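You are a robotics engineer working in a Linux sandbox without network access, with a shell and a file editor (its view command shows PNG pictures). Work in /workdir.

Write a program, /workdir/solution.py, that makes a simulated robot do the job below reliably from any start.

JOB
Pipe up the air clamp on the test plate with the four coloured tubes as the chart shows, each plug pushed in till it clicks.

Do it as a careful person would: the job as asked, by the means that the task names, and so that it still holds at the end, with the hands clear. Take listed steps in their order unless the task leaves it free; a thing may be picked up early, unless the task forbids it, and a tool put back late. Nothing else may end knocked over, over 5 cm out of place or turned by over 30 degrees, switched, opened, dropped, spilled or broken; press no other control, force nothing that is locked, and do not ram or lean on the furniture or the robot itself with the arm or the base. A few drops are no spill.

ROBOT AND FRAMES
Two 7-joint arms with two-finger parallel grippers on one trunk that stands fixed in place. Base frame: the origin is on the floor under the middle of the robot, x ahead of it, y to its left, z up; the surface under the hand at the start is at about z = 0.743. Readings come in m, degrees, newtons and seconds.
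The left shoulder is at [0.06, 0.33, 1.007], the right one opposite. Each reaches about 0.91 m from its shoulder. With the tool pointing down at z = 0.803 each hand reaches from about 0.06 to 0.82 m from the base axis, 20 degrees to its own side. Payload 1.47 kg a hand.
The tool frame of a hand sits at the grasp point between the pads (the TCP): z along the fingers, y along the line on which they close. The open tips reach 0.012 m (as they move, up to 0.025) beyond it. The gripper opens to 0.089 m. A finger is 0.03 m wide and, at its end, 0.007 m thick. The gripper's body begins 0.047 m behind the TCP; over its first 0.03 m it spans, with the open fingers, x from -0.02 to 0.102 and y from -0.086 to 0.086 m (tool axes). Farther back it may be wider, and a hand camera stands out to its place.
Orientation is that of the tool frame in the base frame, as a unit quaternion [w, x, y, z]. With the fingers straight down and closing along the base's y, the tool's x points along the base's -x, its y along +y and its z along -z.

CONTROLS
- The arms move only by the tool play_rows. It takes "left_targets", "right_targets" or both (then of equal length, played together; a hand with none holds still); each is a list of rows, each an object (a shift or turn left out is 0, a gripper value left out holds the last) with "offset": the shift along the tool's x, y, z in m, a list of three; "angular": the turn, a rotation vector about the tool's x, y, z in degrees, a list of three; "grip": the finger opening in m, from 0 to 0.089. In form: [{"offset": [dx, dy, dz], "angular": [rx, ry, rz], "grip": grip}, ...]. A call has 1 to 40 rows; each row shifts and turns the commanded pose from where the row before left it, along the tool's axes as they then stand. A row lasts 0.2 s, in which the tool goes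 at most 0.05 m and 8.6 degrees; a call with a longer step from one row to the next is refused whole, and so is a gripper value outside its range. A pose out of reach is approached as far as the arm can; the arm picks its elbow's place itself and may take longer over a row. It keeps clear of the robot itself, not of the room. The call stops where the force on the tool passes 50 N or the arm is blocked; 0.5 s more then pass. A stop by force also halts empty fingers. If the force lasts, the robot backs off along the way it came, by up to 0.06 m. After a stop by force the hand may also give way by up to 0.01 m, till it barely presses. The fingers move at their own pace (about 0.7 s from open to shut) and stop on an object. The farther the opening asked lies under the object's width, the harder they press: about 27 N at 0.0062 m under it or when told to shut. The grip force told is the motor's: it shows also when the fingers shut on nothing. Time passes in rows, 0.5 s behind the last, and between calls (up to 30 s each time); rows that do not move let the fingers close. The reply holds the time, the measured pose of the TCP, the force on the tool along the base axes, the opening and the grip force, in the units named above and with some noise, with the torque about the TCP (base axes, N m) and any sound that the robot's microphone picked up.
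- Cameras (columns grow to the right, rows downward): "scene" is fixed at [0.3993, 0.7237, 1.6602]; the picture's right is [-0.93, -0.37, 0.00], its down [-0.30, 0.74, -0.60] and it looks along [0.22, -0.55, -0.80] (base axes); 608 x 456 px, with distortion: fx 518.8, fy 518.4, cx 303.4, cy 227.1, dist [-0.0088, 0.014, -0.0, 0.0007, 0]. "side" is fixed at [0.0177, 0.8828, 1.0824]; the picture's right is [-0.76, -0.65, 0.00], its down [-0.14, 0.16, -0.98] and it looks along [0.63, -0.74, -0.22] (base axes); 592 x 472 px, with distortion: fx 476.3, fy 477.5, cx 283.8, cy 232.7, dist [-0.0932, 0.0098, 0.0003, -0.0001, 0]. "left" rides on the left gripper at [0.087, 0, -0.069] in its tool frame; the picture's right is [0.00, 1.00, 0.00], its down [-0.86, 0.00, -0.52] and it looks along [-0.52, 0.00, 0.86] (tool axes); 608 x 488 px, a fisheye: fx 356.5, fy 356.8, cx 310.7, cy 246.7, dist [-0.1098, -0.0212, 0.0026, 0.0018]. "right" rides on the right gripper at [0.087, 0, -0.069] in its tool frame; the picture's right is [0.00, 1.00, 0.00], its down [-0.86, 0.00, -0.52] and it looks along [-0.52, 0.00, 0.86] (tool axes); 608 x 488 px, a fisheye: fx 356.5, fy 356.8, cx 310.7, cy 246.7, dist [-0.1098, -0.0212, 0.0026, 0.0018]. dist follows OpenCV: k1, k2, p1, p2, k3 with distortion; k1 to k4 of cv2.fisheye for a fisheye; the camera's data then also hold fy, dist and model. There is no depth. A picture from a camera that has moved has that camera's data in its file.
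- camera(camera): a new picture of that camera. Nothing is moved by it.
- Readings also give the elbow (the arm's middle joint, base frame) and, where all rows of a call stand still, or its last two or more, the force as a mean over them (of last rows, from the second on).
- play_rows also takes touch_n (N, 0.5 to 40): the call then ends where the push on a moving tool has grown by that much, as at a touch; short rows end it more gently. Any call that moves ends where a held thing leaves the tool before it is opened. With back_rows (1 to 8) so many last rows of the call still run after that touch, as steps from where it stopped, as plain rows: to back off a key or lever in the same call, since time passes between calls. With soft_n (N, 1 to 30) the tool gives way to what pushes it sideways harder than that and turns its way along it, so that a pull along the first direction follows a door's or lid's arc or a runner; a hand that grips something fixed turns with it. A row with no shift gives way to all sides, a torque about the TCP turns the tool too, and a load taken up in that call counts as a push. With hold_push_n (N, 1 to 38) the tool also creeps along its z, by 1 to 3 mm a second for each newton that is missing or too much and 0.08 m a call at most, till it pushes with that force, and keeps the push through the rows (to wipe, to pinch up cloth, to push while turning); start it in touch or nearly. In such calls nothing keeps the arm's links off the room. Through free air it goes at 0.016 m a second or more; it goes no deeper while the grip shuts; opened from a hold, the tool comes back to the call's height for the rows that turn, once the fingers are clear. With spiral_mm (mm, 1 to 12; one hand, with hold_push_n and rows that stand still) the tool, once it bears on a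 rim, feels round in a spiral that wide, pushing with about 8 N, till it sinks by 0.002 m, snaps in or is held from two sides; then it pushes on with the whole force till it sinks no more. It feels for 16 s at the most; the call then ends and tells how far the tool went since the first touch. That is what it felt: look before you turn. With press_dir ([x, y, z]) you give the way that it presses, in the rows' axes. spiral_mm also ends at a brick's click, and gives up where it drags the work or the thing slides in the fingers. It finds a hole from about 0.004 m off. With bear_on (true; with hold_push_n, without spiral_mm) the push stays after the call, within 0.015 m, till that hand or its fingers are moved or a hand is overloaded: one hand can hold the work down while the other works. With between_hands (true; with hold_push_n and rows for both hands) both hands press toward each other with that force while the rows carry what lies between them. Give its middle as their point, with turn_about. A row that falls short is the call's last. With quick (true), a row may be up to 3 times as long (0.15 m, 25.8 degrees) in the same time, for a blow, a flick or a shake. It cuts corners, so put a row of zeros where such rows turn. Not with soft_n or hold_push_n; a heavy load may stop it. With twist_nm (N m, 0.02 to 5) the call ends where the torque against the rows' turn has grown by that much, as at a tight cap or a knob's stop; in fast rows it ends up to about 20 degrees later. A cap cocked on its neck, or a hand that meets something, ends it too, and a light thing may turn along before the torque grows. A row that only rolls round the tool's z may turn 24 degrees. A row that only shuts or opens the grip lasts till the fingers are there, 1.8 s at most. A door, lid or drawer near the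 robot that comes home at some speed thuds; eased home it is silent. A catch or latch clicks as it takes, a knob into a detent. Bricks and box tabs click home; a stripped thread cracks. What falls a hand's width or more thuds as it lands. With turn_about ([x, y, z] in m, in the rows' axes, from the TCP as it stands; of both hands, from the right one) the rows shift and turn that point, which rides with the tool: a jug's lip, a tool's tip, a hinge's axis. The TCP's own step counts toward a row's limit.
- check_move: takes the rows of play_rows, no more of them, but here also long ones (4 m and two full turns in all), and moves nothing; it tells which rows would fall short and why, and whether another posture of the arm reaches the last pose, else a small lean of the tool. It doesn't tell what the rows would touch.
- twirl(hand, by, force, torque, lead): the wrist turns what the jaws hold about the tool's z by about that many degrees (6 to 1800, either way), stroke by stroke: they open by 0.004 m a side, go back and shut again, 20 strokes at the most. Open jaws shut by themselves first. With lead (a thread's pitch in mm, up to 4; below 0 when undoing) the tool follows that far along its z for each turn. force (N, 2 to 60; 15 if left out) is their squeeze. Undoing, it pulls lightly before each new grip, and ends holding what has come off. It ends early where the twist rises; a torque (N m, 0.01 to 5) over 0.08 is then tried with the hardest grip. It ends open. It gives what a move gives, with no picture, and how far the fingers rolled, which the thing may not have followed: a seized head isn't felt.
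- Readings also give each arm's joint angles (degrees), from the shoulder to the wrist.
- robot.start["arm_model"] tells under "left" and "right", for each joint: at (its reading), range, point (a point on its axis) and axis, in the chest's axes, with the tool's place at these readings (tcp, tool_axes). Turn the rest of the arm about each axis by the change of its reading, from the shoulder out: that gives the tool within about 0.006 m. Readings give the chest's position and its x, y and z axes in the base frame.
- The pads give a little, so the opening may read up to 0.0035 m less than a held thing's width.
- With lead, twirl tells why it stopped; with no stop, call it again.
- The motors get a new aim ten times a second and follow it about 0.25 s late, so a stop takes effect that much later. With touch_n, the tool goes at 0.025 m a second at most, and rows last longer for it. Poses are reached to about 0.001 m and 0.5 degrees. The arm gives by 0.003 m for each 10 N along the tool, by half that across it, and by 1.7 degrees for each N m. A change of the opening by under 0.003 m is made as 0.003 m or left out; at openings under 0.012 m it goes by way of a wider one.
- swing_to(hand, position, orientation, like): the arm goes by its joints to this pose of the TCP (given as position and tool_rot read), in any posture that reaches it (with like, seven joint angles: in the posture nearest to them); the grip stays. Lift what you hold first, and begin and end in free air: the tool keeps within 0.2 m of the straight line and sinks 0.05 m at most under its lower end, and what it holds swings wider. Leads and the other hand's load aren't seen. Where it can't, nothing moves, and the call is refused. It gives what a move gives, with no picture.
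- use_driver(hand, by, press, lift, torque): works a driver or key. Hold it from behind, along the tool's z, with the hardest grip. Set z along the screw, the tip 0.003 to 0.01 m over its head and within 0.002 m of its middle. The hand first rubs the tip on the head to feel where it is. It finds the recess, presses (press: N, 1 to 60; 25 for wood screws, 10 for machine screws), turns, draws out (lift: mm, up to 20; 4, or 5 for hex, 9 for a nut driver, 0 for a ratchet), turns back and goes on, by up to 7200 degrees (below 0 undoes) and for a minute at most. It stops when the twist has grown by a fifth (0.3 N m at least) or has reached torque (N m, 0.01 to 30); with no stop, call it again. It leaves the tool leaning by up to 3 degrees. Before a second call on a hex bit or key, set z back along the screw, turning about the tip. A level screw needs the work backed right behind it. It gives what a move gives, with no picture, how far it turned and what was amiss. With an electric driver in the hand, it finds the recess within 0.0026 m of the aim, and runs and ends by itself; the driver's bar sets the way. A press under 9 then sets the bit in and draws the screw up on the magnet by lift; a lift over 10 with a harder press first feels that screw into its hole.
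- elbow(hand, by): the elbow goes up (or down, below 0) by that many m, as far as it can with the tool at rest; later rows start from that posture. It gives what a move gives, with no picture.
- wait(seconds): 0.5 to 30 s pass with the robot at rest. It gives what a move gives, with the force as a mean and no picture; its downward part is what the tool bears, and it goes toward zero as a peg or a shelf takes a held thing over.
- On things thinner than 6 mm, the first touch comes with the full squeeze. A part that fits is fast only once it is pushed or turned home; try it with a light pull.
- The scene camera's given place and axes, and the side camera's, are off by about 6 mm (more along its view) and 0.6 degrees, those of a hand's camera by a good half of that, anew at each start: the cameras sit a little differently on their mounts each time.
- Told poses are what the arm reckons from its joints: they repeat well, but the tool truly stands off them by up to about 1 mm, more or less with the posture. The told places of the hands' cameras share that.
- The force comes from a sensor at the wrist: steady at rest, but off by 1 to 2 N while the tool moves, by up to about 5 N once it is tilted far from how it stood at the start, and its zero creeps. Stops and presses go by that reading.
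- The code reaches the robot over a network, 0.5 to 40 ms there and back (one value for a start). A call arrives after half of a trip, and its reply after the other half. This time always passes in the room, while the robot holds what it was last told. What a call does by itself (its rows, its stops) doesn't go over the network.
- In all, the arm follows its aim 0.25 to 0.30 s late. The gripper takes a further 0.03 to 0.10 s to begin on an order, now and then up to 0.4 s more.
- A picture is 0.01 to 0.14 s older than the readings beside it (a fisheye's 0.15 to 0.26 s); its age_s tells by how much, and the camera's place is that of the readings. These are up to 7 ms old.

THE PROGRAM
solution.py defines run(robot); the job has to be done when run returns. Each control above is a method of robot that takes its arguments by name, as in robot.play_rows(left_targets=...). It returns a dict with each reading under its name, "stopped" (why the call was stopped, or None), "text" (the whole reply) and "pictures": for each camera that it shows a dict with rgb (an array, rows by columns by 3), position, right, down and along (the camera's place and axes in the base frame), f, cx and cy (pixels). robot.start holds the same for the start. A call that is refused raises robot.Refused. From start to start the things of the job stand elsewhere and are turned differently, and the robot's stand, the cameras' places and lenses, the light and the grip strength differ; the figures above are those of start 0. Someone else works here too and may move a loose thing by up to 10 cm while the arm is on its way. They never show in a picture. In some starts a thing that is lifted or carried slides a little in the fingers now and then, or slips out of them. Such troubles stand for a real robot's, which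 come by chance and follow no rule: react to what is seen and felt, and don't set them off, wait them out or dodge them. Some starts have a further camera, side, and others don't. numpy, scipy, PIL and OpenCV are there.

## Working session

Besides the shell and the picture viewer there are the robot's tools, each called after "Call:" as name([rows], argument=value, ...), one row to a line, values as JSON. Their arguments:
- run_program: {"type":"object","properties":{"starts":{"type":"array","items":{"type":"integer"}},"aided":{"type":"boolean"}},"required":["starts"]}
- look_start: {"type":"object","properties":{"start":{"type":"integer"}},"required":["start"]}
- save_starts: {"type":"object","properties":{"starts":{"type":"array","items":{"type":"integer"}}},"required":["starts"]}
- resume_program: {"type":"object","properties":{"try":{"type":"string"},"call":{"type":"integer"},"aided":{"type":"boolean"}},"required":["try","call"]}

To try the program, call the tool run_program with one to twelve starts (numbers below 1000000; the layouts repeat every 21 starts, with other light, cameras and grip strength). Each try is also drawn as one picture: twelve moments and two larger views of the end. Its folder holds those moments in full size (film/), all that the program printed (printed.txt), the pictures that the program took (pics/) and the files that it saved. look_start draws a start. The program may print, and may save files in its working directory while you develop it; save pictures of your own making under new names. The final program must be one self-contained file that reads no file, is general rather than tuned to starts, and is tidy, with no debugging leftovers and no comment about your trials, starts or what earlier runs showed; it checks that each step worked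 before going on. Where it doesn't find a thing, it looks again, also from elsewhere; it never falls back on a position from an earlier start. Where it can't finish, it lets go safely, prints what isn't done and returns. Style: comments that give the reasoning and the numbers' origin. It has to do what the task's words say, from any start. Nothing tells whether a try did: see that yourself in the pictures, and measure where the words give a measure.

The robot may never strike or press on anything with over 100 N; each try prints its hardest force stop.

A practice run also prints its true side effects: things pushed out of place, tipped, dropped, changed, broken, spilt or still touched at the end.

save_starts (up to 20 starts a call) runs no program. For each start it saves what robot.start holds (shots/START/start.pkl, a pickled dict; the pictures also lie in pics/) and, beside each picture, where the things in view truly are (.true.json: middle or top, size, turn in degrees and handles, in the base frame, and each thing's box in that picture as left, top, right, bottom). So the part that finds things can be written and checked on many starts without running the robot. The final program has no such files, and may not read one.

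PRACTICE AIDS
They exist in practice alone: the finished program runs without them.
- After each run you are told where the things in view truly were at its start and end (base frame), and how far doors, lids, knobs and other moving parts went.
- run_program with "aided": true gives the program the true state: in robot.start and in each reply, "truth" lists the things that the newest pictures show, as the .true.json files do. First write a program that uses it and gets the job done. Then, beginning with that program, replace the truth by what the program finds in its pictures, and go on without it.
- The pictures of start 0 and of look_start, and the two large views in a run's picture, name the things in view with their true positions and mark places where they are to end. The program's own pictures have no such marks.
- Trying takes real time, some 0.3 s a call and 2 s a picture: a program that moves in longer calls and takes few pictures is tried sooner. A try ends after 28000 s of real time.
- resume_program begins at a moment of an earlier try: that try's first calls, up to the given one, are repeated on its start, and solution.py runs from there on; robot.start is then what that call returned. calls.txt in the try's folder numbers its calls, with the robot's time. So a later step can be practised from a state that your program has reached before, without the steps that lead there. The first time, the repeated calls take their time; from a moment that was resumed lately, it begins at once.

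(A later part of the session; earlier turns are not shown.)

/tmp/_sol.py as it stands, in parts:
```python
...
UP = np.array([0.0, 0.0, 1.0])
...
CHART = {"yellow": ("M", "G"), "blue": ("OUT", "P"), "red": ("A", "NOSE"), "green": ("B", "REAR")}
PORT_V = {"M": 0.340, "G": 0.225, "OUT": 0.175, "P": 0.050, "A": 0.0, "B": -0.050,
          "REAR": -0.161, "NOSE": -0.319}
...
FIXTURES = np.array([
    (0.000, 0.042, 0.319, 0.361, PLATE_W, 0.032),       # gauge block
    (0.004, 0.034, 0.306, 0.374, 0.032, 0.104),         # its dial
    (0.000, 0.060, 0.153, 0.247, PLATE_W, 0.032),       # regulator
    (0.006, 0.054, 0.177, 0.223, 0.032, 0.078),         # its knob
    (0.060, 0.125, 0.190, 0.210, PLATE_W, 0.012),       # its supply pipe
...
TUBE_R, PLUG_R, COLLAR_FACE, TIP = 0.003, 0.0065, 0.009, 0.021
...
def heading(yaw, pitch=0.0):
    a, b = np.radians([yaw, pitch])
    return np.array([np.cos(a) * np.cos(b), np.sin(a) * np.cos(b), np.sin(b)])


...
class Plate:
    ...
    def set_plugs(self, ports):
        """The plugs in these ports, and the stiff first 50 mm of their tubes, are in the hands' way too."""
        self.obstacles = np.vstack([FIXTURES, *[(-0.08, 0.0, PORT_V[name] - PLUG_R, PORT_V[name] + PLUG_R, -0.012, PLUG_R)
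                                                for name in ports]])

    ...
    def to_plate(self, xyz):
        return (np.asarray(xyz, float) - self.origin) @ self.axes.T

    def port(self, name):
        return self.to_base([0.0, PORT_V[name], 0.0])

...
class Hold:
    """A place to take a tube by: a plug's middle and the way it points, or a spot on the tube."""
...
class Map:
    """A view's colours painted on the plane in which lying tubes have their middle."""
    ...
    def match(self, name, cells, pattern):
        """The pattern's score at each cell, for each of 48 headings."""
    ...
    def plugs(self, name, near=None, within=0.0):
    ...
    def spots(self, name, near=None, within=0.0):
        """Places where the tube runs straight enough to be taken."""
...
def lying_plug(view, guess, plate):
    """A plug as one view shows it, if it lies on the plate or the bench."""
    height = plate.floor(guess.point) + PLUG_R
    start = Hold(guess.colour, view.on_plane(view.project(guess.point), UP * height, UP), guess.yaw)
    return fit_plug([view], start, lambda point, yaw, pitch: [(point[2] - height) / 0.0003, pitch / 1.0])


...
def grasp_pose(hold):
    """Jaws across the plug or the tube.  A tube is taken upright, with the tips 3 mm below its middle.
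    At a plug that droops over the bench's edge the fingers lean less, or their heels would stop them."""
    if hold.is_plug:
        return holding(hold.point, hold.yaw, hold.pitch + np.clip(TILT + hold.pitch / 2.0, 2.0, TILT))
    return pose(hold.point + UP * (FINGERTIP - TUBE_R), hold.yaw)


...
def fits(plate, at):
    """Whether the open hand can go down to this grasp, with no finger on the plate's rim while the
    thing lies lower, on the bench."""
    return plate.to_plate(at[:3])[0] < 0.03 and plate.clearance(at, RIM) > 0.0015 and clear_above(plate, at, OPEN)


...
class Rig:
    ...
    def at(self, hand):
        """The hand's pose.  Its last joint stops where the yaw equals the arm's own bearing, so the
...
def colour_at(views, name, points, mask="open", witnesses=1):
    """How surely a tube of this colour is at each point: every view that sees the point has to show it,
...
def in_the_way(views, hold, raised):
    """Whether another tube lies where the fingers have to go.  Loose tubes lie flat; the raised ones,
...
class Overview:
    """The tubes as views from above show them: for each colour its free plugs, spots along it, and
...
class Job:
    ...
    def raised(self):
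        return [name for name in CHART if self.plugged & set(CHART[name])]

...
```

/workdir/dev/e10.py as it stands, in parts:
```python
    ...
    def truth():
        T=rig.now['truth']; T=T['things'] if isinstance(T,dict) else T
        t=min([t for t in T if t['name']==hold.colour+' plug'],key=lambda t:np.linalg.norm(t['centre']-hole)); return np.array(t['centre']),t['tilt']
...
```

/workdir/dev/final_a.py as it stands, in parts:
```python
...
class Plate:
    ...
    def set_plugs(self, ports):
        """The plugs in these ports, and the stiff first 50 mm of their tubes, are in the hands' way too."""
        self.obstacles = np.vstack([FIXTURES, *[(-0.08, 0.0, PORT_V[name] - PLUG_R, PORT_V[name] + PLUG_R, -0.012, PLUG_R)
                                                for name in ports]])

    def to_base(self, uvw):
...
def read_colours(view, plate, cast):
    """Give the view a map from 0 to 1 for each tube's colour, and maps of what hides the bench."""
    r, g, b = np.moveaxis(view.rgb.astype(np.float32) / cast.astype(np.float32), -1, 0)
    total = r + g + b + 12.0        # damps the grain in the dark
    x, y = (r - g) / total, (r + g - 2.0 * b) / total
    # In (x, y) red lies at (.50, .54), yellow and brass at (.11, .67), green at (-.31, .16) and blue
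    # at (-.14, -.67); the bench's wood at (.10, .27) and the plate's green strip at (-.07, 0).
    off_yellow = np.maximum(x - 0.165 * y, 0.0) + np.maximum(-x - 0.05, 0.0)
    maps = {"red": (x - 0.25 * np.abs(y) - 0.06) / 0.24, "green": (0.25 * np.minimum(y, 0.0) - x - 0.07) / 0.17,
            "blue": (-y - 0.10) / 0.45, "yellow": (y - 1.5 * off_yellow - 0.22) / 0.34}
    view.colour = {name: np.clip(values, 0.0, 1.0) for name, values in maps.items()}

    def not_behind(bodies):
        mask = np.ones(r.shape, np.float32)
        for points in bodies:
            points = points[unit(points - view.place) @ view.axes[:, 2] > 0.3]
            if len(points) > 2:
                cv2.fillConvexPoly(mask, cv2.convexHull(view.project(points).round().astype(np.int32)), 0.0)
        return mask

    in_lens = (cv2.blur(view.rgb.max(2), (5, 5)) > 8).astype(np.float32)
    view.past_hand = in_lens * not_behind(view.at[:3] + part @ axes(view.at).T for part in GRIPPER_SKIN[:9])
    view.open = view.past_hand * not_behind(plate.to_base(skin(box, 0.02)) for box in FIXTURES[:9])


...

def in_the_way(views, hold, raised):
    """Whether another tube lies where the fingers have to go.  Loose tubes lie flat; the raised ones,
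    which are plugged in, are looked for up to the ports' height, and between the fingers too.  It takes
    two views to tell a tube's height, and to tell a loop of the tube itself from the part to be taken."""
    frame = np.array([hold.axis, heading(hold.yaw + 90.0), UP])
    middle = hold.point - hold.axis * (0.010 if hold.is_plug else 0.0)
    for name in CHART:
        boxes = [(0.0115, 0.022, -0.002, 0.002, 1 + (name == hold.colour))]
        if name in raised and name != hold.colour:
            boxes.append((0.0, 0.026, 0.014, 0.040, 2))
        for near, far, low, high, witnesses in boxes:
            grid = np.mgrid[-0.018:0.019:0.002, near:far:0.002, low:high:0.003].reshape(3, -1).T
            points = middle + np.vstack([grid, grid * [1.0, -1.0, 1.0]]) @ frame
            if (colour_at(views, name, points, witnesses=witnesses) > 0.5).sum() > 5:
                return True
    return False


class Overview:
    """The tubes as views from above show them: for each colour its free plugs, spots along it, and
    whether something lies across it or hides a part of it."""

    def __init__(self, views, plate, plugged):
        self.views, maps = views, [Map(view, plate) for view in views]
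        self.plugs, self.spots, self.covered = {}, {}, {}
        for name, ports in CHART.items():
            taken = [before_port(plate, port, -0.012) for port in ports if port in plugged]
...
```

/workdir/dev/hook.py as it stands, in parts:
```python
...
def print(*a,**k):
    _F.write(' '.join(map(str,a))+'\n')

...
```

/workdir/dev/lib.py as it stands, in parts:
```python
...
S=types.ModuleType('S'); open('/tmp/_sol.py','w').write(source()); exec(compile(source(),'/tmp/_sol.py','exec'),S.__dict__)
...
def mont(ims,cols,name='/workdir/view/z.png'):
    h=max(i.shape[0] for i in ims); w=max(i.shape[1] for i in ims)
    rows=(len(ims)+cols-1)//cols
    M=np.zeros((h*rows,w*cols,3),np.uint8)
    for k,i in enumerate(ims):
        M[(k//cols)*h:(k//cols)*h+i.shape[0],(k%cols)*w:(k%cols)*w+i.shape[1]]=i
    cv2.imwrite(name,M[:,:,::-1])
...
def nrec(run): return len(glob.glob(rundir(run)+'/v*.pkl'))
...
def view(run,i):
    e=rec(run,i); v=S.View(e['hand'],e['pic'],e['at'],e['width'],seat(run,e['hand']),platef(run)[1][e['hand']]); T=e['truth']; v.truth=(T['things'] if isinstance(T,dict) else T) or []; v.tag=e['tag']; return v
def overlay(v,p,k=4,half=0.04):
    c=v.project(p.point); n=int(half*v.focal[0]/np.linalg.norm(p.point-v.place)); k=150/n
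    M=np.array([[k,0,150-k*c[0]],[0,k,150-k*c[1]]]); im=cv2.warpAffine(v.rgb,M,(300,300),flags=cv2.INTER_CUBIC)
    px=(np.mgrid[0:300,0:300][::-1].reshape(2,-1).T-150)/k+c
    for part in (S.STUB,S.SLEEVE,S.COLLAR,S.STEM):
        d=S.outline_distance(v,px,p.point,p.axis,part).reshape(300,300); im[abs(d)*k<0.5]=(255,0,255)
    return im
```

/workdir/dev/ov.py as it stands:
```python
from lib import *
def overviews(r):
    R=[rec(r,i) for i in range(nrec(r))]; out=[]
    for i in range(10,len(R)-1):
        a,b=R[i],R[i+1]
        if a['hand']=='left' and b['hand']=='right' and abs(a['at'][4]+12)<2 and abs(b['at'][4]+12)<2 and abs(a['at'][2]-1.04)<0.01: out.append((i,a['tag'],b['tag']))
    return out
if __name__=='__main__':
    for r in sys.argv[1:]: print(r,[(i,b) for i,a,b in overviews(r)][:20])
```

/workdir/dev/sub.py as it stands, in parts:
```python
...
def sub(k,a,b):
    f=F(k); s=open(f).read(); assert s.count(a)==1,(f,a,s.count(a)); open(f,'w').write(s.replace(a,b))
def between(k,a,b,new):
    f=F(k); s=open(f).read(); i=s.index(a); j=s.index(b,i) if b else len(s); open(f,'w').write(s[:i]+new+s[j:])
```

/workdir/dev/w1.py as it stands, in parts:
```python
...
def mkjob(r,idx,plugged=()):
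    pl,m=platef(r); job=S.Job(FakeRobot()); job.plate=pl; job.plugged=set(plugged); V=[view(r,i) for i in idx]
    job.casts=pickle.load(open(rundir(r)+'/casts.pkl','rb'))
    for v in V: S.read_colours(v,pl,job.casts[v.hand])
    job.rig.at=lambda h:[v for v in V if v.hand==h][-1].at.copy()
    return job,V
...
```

View /workdir/view/z.png

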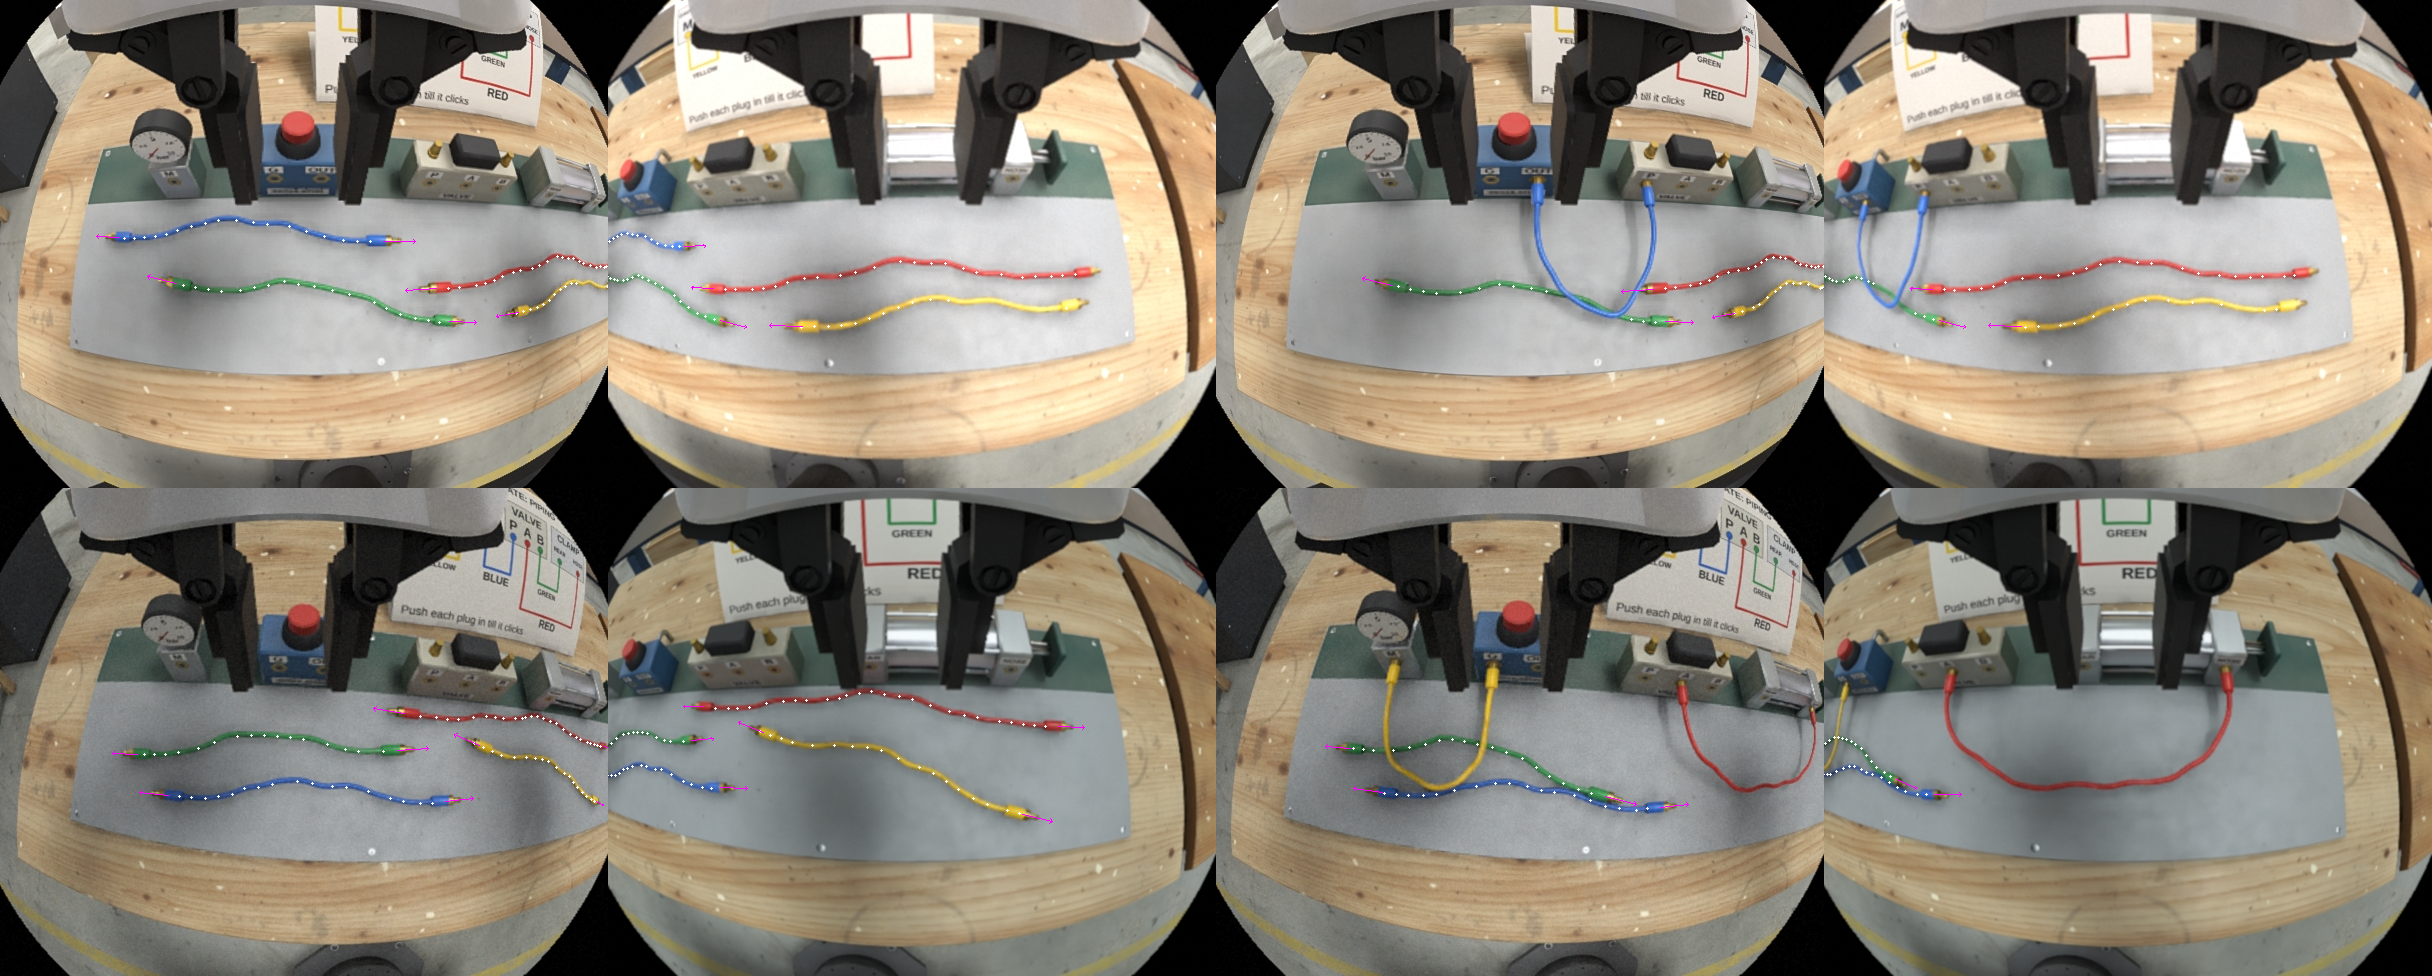

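```bash
cd /workdir/dev; cat > w3.py <<'EOF'
from w1 import *
def why(r,i,plugged,near,colour='green'):
    job,V=mkjob(r,[i],plugged); pl=job.plate; pl.set_plugs(job.plugged); flat=S.Map(V[0],pl); near=np.array(near)
    sp=sorted(flat.spots(colour,near,0.13),key=lambda s:np.linalg.norm(s.point-near))[:7]
    print(r,i,V[0].at.round(2))
    for s in sp:
        pl.set_plugs(job.plugged); f=[S.fits(pl,S.grasp_pose(s)+[0,0,0,k,0,0]) for k in (0,180)]
        pl.set_plugs([]); g=[S.fits(pl,S.grasp_pose(s)+[0,0,0,k,0,0]) for k in (0,180)]
        print('  ',pl.to_plate(s.point)[:2].round(3),round(s.yaw),'fits',f,'without plugs',g,'inway',S.in_the_way(V,s,job.raised()))
    return V[0].rgb[::-1,::-1]
six='M,G,OUT,P,A,NOSE'.split(',')
ims=[why('027_start221',54,six,[0.457,-0.011,0.748]),why('027_start221',60,six,[0.499,0.267,0.748]),why('027_start228',52,six,[0.609,0.326,0.748]),why('027_start251',73+4,six+['B'],[0.596,-0.009,0.75])]
job,V=mkjob('027_start221',[10,11]); flat=S.Map(V[1],job.plate)
for c in ('red','yellow'):
    for g in flat.plugs(c):
        p=S.lying_plug(V[1],g,job.plate); print(c,job.plate.to_plate(g.point),round(g.quality,2),round(p.quality,2)); ims.append(overlay(V[1],p))
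job,V=mkjob('027_start251',[27,28],['OUT','P','B']); ims+=[v.rgb[::-1,::-1] for v in V]
mont(ims,4)
EOF
python3 w3.py
```

```text
027_start221 54 [ 0.35  0.01  0.94 82.64  0.03 -0.13]
   [-0.148  0.049] 83 fits [False, False] without plugs [True, True] inway False
   [-0.145  0.064] 83 fits [False, False] without plugs [True, True] inway False
   [-0.141  0.079] 75 fits [False, False] without plugs [True, True] inway False
   [-0.137  0.094] 68 fits [False, False] without plugs [True, True] inway True
027_start221 60 [ 0.39  0.3   0.94 75.12 -0.07  0.07]
   [-0.107  0.337] 68 fits [False, False] without plugs [True, True] inway True
   [-0.112  0.293] 83 fits [True, True] without plugs [True, True] inway True
   [-0.113  0.278] 90 fits [True, True] without plugs [True, True] inway True
   [-0.113  0.262] 90 fits [True, True] without plugs [True, True] inway True
   [-0.105  0.232] 105 fits [False, False] without plugs [True, True] inway True
   [-0.102  0.217] 90 fits [False, False] without plugs [True, True] inway True
   [-0.104  0.2  ] 83 fits [False, False] without plugs [True, True] inway False
027_start228 52 [  0.5    0.3    0.94 105.59   0.18  -0.01]
   [-0.097  0.275] 105 fits [True, True] without plugs [True, True] inway True
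   [-0.092  0.26 ] 285 fits [True, True] without plugs [True, True] inway True
   [-0.101  0.295] 98 fits [True, True] without plugs [True, True] inway True
   [-0.103  0.316] 90 fits [False, False] without plugs [True, True] inway True
   [-0.091  0.232] 83 fits [False, False] without plugs [True, True] inway True
   [-0.103  0.331] 90 fits [False, False] without plugs [True, True] inway True
   [-0.094  0.213] 83 fits [False, False] without plugs [True, True] inway False
027_start251 77 [ 0.54  0.09  0.94 42.31 -0.14  0.08]
   [-0.113  0.141] 45 fits [True, True] without plugs [True, True] inway True
   [-0.101  0.153] 45 fits [True, True] without plugs [True, True] inway True
   [-0.128  0.126] 52 fits [True, True] without plugs [True, True] inway True
   [-0.14   0.109] 60 fits [True, True] without plugs [True, True] inway True
   [-0.146  0.091] 75 fits [True, True] without plugs [True, True] inway True
   [-0.148  0.067] 97 fits [False, False] without plugs [True, True] inway False
   [-0.145  0.044] 97 fits [False, False] without plugs [True, True] inway False
red [-0.114  0.042 -0.039] 1.15 0.72
yellow [-0.153 -0.084 -0.039] 1.48 0.8
```

View /workdir/view/z.png

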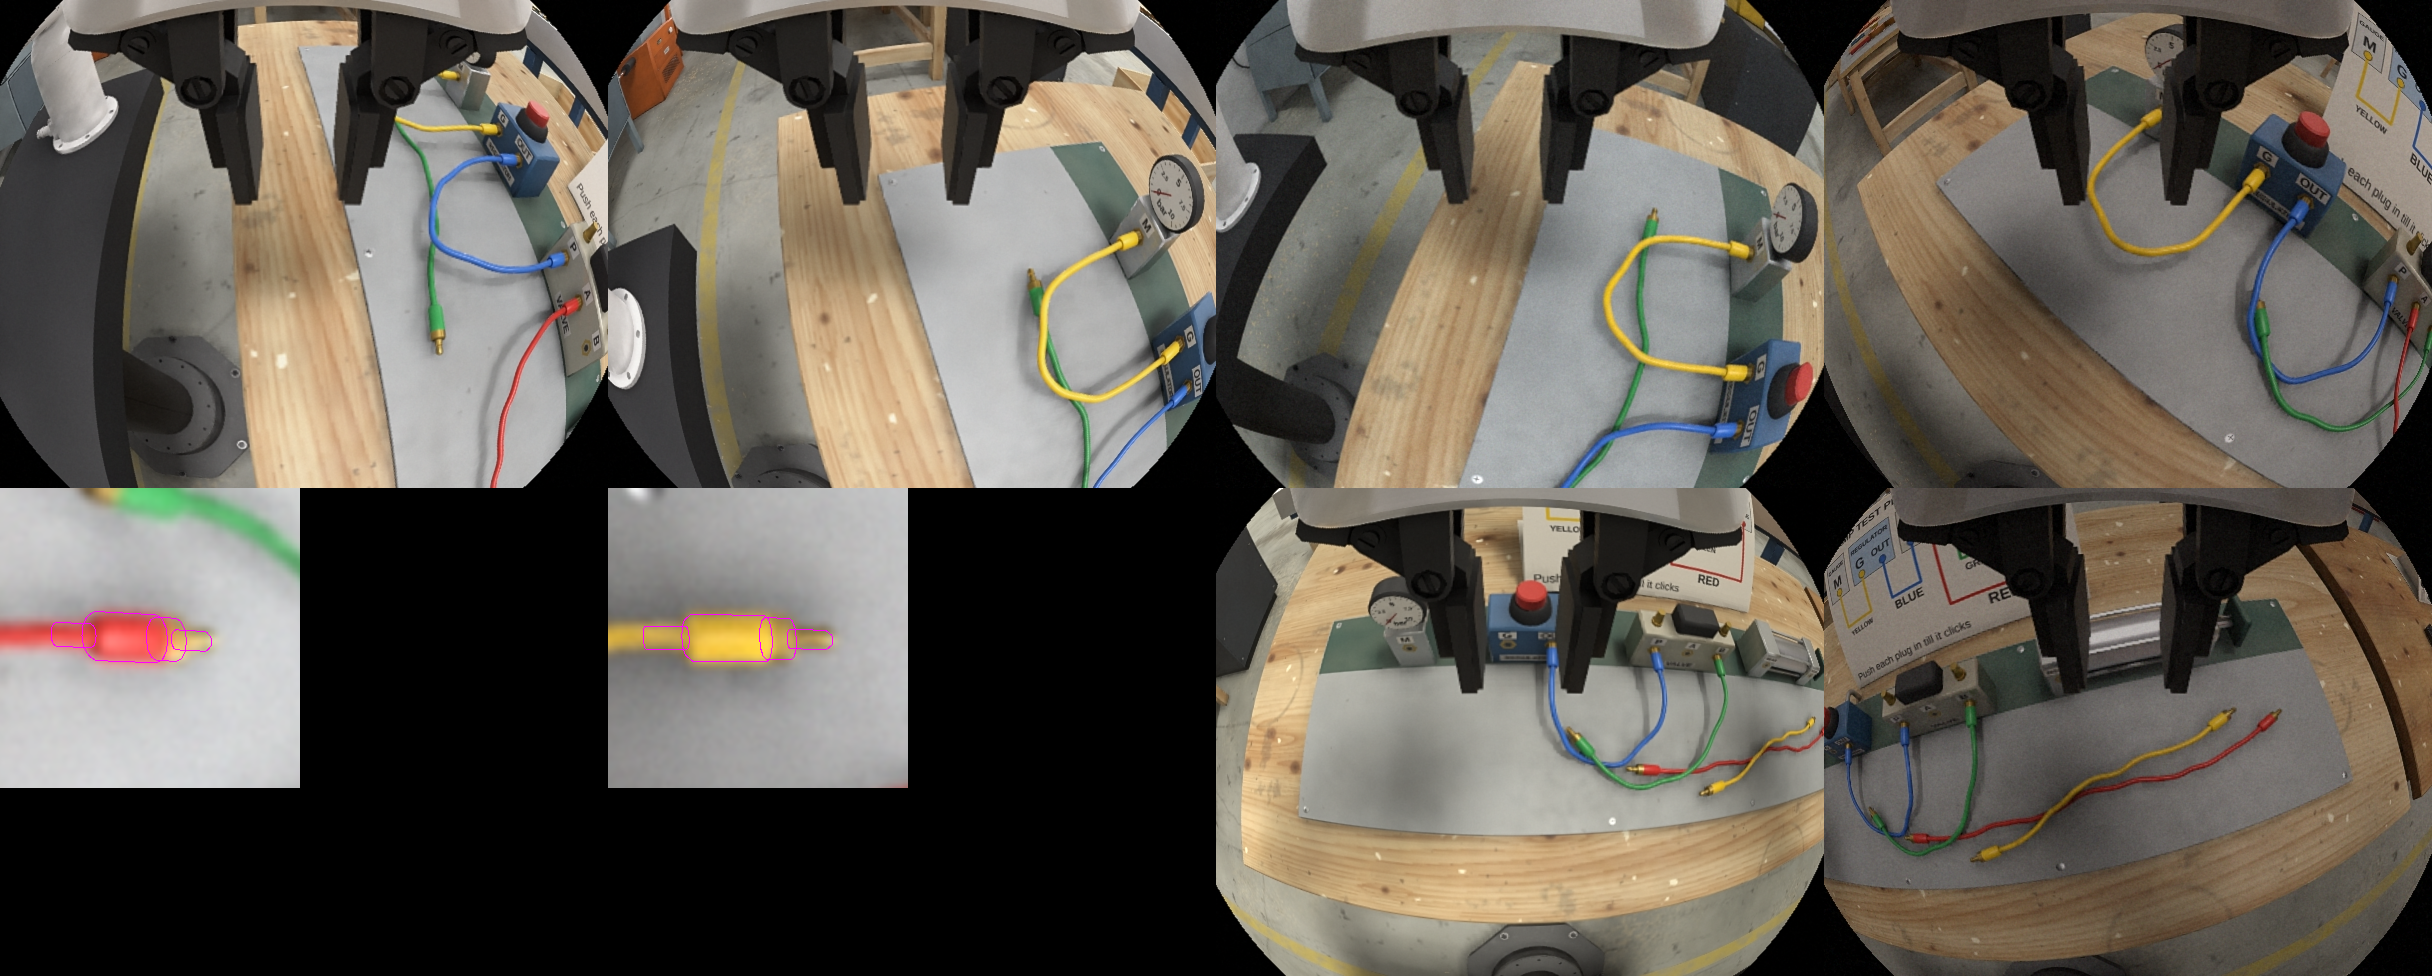

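```bash
cd /workdir/dev; cat > w4.py <<'EOF'
from w1 import *
job,V=mkjob('027_start221',[10,11]); flat=S.Map(V[1],job.plate); pl=job.plate
ims=[]
for c,p in (('red',[0.505,-0.469,0.752]),('yellow',[0.467,-0.444,0.752]),('red',[0.496,-0.006,0.752])):
    q=((pl.to_plate(p)-S.Map.CORNER)/S.Map.STEP)[:2].astype(int)
    m=flat.colour[c][q[0]-30:q[0]+30,q[1]-40:q[1]+40]
    print(c,cv2.blur(m,(6,6)).max())
    cells=np.argwhere(np.ones((12,12)))+q-6
    sc=flat.match(c,cells,S.PLUG_PATTERN)+flat.match('yellow',cells,S.BRASS_PATTERN); print(sc.max())
    ims.append(cv2.resize(np.dstack([m]*3)*255,None,fx=4,fy=4).astype(np.uint8))
    g=S.Hold(c,p,-90 if p[1]<-0.2 else 90); f=S.lying_plug(V[1],g,pl); print(f,f.quality); ims.append(overlay(V[1],f))
mont(ims,6)
EOF
python3 w4.py
```

```text
red 0.81415373
1.0424854
red plug at [ 0.504 -0.468  0.753] 0.6311327341359775
yellow 0.73990744
0.8876103
yellow plug at [ 0.466 -0.443  0.753] 0.5095746489181417
red 0.8451048
1.1615652
red plug at [ 0.494 -0.007  0.753] 0.7207368043844171
```

View /workdir/view/z.png

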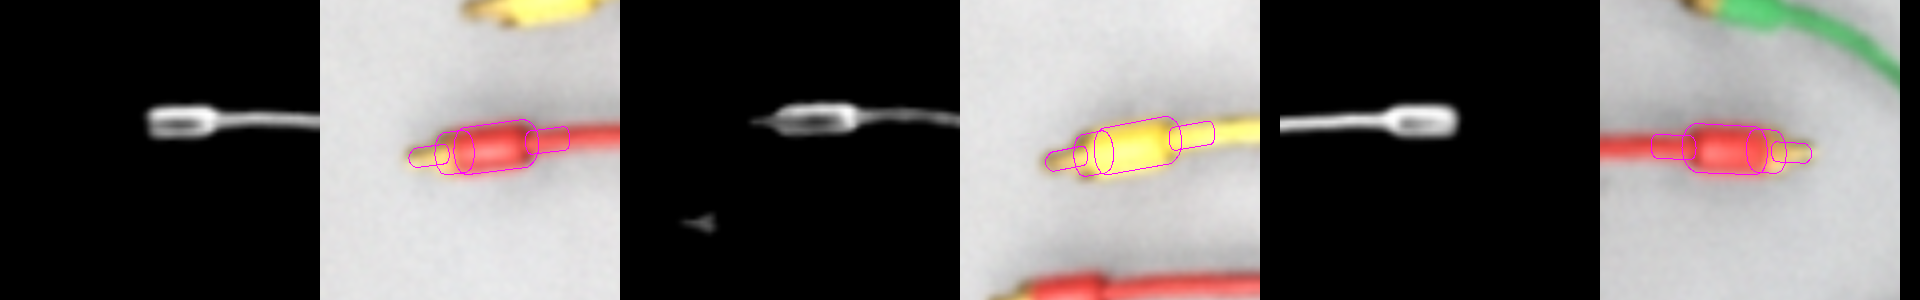

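```bash
cd /workdir/dev; nproc; cat > rec1.py <<'EOF'
from w1 import *
from ov import overviews
from multiprocessing import Pool
cv2.setNumThreads(1)
def variant(v,k):
    if k: v.colour={n:cv2.morphologyEx(m,cv2.MORPH_CLOSE,cv2.getStructuringElement(cv2.MORPH_ELLIPSE,(k,k))) for n,m in v.colour.items()}
def one(a):
    r,i=a; out=[]
    for k in (0,5,7,9):
        job,V=mkjob(r,[i,i+1]); pl=job.plate
        for v in V: variant(v,k)
        T={}
        for v in V:
            for t in v.truth:
                if t['name'].endswith('plug'): T[(t['name'].split()[0],tuple(np.round(t['middle'],2)))]=np.array(t['middle'])
        plugged={p for p in S.PORT_V for m in T.values() if np.linalg.norm(m-pl.port(p))<0.015}
        lying=[(c,m) for (c,_),m in T.items() if m[2]<0.762 and m[2]>0.74]
        seen=S.Overview(V,pl,plugged)
        hit=[next((p.quality for p in seen.plugs.get(c,[]) if np.linalg.norm((p.point-m)[:2])<0.012),0) for c,m in lying]
        fp=sum(all(np.linalg.norm((p.point-m)[:2])>0.02 for (c2,_),m in T.items() if c2==c) for c in seen.plugs for p in seen.plugs[c])
        out.append((len(hit),sum(h>0 for h in hit),fp,sum(hit)))
    return r,i,out
if __name__=='__main__':
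    A=[]
    for d in sorted(glob.glob('/workdir/runs/02[45]_*'))+sorted(glob.glob('/workdir/runs/019_*')):
        r=d.split('/')[-1]; o=overviews(r); A+=[(r,x[0]) for x in o[:9:2]]
    with Pool(4) as p: R=p.map(one,A)
    print(len(A),np.array([x[2] for x in R]).sum(0))
    pickle.dump(R,open('/tmp/rec1.pkl','wb'))
EOF
python3 -c "
from lib import *
print(view('025_start147',10).truth[:2])"; time timeout 560 python3 rec1.py
```

```text
2
[{'name': 'yellow air tube', 'centre': [0.646, -0.219, 0.753], 'corners': [[0.562, -0.107, 0.752], [0.562, -0.107, 0.752], [0.724, -0.335, 0.752], [0.724, -0.335, 0.752]], 'top_z': 0.755}, {'name': 'yellow plug', 'centre': [0.553, -0.091, 0.752], 'size': [0.013, 0.013, 0.042], 'yaw': 27.0, 'tilt': 90, 'foot_top_z': [0.744, 0.76]}]multiprocessing.pool.RemoteTraceback: 
"""
Traceback (most recent call last):
  File "/workdir/dev/rec1.py", line 15, in one
    if t['name'].endswith('plug'): T[(t['name'].split()[0],tuple(np.round(t['middle'],2)))]=np.array(t['middle'])
                                                                                                     ~^^^^^^^^^^
KeyError: 'middle'
"""

The above exception was the direct cause of the following exception:

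Traceback (most recent call last):
  File "/workdir/dev/rec1.py", line 27, in <module>
    with Pool(4) as p: R=p.map(one,A)
                         ~~~~~^^^^^^^
KeyError: 'middle'

real	0m3.393s
user	0m1.347s
sys	0m1.752s
```

```bash
cd /workdir/dev; sed -i "s/t\['middle'\]/t['centre']/g; s/Pool(4)/Pool(2)/; s/(0,5,7,9)/(0,5,9)/" rec1.py; time OMP_NUM_THREADS=1 timeout 570 python3 rec1.py
```

```text
60 [[329.     305.       0.     246.7062]
 [329.     310.       0.     256.3105]
 [329.     311.       0.     259.3886]]
real	0m46.013s
user	1m28.787s
sys	0m1.044s
```

```bash
cd /workdir/dev; cat > w5.py <<'EOF'
from rec1 import *
for k in (0,5,7,9):
    job,V=mkjob('027_start221',[10,11])
    for v in V: variant(v,k)
    seen=S.Overview(V,job.plate,set()); print(k,{c:[round(float(p.quality),2) for p in seen.plugs[c]] for c in seen.plugs})
# shift of close fits
D={5:[],7:[]}
for d in sorted(glob.glob('/workdir/runs/025_*'))[:6]:
    r=d.split('/')[-1]
    for i in range(10,nrec(r)):
        e=rec(r,i)
        if not(0.80<e['at'][2]<0.83): continue
        job,V=mkjob(r,[i]); v=V[0]; pl=job.plate
        ts=[t for t in v.truth if t['name'].endswith('plug') and t['centre'][2]<0.756 and np.linalg.norm((np.array(t['centre'])-v.at[:3])[:2])<0.02]
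        if not ts: continue
        g=S.Hold(ts[0]['name'].split()[0],ts[0]['centre'],v.at[3]); base=v.colour; p0=S.lying_plug(v,g,pl)
        for k in D:
            v.colour=base; variant(v,k); p=S.lying_plug(v,g,pl); dd=p.point-p0.point
            D[k].append([dd@p0.axis*1000,dd@S.heading(p0.yaw+90)*1000,p.yaw-p0.yaw,p.quality-p0.quality])
for k in D: a=np.array(D[k]); print(k,len(a),a.mean(0),a.std(0),abs(a).max(0))
EOF
python3 w5.py
```

```text
0 {'yellow': [0.8], 'blue': [0.84, 0.87], 'red': [0.76], 'green': [0.8, 0.77]}
5 {'yellow': [0.81], 'blue': [0.86, 0.88], 'red': [0.77], 'green': [0.81, 0.82]}
7 {'yellow': [0.81], 'blue': [0.87, 0.88], 'red': [0.78], 'green': [0.81, 0.83]}
9 {'yellow': [0.82], 'blue': [0.87, 0.88], 'red': [0.78], 'green': [0.82, 0.83]}
5 52 [-0.0032  0.0085  0.0277  0.0098] [0.0147 0.0775 0.2341 0.0073] [0.0678 0.5432 1.6742 0.0288]
7 52 [-0.009   0.0144  0.0442  0.0154] [0.025  0.1172 0.3458 0.0117] [0.1257 0.8369 2.4927 0.0509]
```

```bash
cd /workdir/dev; python3 - <<'EOF'
import re
s=open('rec1.py').read()
s=s.replace("""    if k: v.colour={n:cv2.morphologyEx(m,cv2.MORPH_CLOSE,cv2.getStructuringElement(cv2.MORPH_ELLIPSE,(k,k))) for n,m in v.colour.items()}""",
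"""    if k:
        g=1+(k/10.0)*np.clip((v.rgb.max(2).astype(np.float32)-220)/25,0,1)
        v.colour={n:np.clip(m*g,0,1) for n,m in v.colour.items()}""").replace("(0,5,9)","(0,5,10)")
open('rec1.py','w').write(s)
s=open('w5.py').read().replace("(0,5,7,9)","(0,5,10,15)").replace("D={5:[],7:[]}","D={5:[],10:[]}")
open('w5.py','w').write(s)
EOF
python3 w5.py; OMP_NUM_THREADS=1 timeout 500 python3 rec1.py; python3 - <<'EOF'
import cv2,glob,numpy as np
for d in sorted(glob.glob('/workdir/runs/02[4567]_*')):
    fs=sorted(glob.glob(d+'/pics/0[12]?_right.png'))
    if fs:
        im=cv2.imread(fs[0]); print(d[-3:],round(float((im.max(2)>245).mean()),3),end='; ')
EOF
```

```text
0 {'yellow': [0.8], 'blue': [0.84, 0.87], 'red': [0.76], 'green': [0.8, 0.77]}
5 {'yellow': [0.81], 'blue': [0.86, 0.87], 'red': [0.82, 0.75], 'green': [0.8, 0.77]}
10 {'yellow': [0.81, 0.73], 'blue': [0.86, 0.87], 'red': [0.84, 0.81], 'green': [0.8, 0.77]}
15 {'yellow': [0.81, 0.76], 'blue': [0.86, 0.87], 'red': [0.83, 0.84], 'green': [0.8, 0.77]}
5 52 [0.0001 0.0002 0.0008 0.0001] [0.0008 0.0009 0.0048 0.0005] [0.0052 0.0049 0.0266 0.0035]
10 52 [0.0016 0.0074 0.0258 0.    ] [0.0103 0.0513 0.1759 0.0011] [0.075  0.3737 1.2812 0.0065]
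60 [[329.     305.       0.     246.7062]
 [329.     307.       0.     250.862 ]
 [329.     307.       0.     251.5592]]
127 0.001; 128 0.003; 131 0.001; 134 0.039; 135 0.001; 137 0.009; 138 0.0; 139 0.002; 140 0.004; 144 0.0; 145 0.001; 146 0.001; 147 0.002; 150 0.004; 151 0.009; 152 0.006; 153 0.024; 154 0.025; 157 0.007; 161 0.0; 162 0.0; 163 0.0; 164 0.004; 165 0.002; 210 0.0; 211 0.0; 212 0.0; 214 0.002; 217 0.0; 219 0.0; 220 0.009; 225 0.007; 226 0.002; 227 0.003; 230 0.007; 213 0.022; 216 0.01; 218 0.003; 221 0.128; 222 0.002; 223 0.002; 224 0.064; 228 0.006; 229 0.001; 236 0.043; 246 0.0; 251 0.0; 
```

```bash
cd /workdir/dev; cat sub.py; cat > ed28.py <<'EOF'
from sub import *
sub(4,'''    view.colour = {name: np.clip(values, 0.0, 1.0) for name, values in maps.items()}
''','''    gain = np.interp(view.rgb.max(2), (220, 245), (1.0, 2.0)).astype(np.float32)   # glare halves a colour's depth
    view.colour = {name: np.clip(values * gain, 0.0, 1.0) for name, values in maps.items()}
''')
sub(2,'''        """The plugs in these ports, and the stiff first 50 mm of their tubes, are in the hands' way too."""
        self.obstacles = np.vstack([FIXTURES, *[(-0.08, 0.0, PORT_V[name] - PLUG_R, PORT_V[name] + PLUG_R, -0.012, PLUG_R)
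                                                for name in ports]])
''','''        """The plugs in these ports are in the hands' way too, and so are the first 50 mm of their tubes,
        which sag just enough for the knuckles to pass over them."""
        boxes = np.array([(-0.030, 0.0, -PLUG_R, PLUG_R, -PLUG_R, PLUG_R), (-0.080, -0.030, -TUBE_R, TUBE_R, -0.012, 0.0)])
        self.obstacles = np.vstack([FIXTURES, *[boxes + PORT_V[name] * np.array([0, 0, 1, 1, 0, 0]) for name in ports]])
''')
between(7,'def in_the_way','class Overview','''def crowding(views, hold, raised):
    """How much of other tubes lies where the fingers have to go: 0 for none, and about 4 for one right
    under a finger.  Loose tubes lie flat; the raised ones, which are plugged in, are looked for up to the
    ports' height, and between the fingers too.  It takes two views to tell a tube's height, and to tell
    a loop of the tube itself from the part to be taken."""
    frame = np.array([hold.axis, heading(hold.yaw + 90.0), UP])
    middle, counts = hold.point - hold.axis * (0.010 if hold.is_plug else 0.0), []
    for name in CHART:
        boxes = [(0.0115, 0.022, -0.002, 0.002, 1 + (name == hold.colour))]
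        if name in raised and name != hold.colour:
            boxes.append((0.0, 0.026, 0.014, 0.040, 2))
        for near, far, low, high, witnesses in boxes:
            grid = np.mgrid[-0.018:0.019:0.002, near:far:0.002, low:high:0.003].reshape(3, -1).T
            points = middle + np.vstack([grid, grid * [1.0, -1.0, 1.0]]) @ frame
            counts.append((colour_at(views, name, points, witnesses=witnesses) > 0.5).sum())
    return max(max(counts) - 5, 0) / 25.0       # a tube's width is 3 points; up to 5 are grain


''')
EOF
python3 ed28.py; grep -n "in_the_way" ../src/*.py; cat > w6.py <<'EOF'
from w1 import *
ims=[]
for r,i in (('027_start221',10),('027_start221',15),('027_start224',10)):
    job,V=mkjob(r,[i,i+1])
    for v in V: ims.append((np.dstack([v.colour['yellow']+v.colour['red'],v.colour['yellow']+v.colour['green'],v.colour['blue']]).clip(0,1)*255).astype(np.uint8)[::-1,::-1])
mont(ims,3)
EOF
python3 w6.py
```

```text
import glob
def F(k): return glob.glob(f'/workdir/src/p{k}_*.py')[0]
def sub(k,a,b):
    f=F(k); s=open(f).read(); assert s.count(a)==1,(f,a,s.count(a)); open(f,'w').write(s.replace(a,b))
def between(k,a,b,new):
    f=F(k); s=open(f).read(); i=s.index(a); j=s.index(b,i) if b else len(s); open(f,'w').write(s[:i]+new+s[j:])
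../src/p8_job.py:122:        if hangs or not fits(self.plate, grasp_pose(plug)) or in_the_way(seen.views, plug, self.raised()):
../src/p8_job.py:150:            changes.append((cost + 2.0 * in_the_way(seen.views, tail_end(plate, name, port, angle), self.raised()), swing))
../src/p8_job.py:190:                and not in_the_way(seen.views, spot, self.raised()))
../src/p8_job.py:278:                     and not in_the_way(views, spot, self.raised())]
../src/p8_job.py:313:            if in_the_way(views, hold, self.raised()):
```

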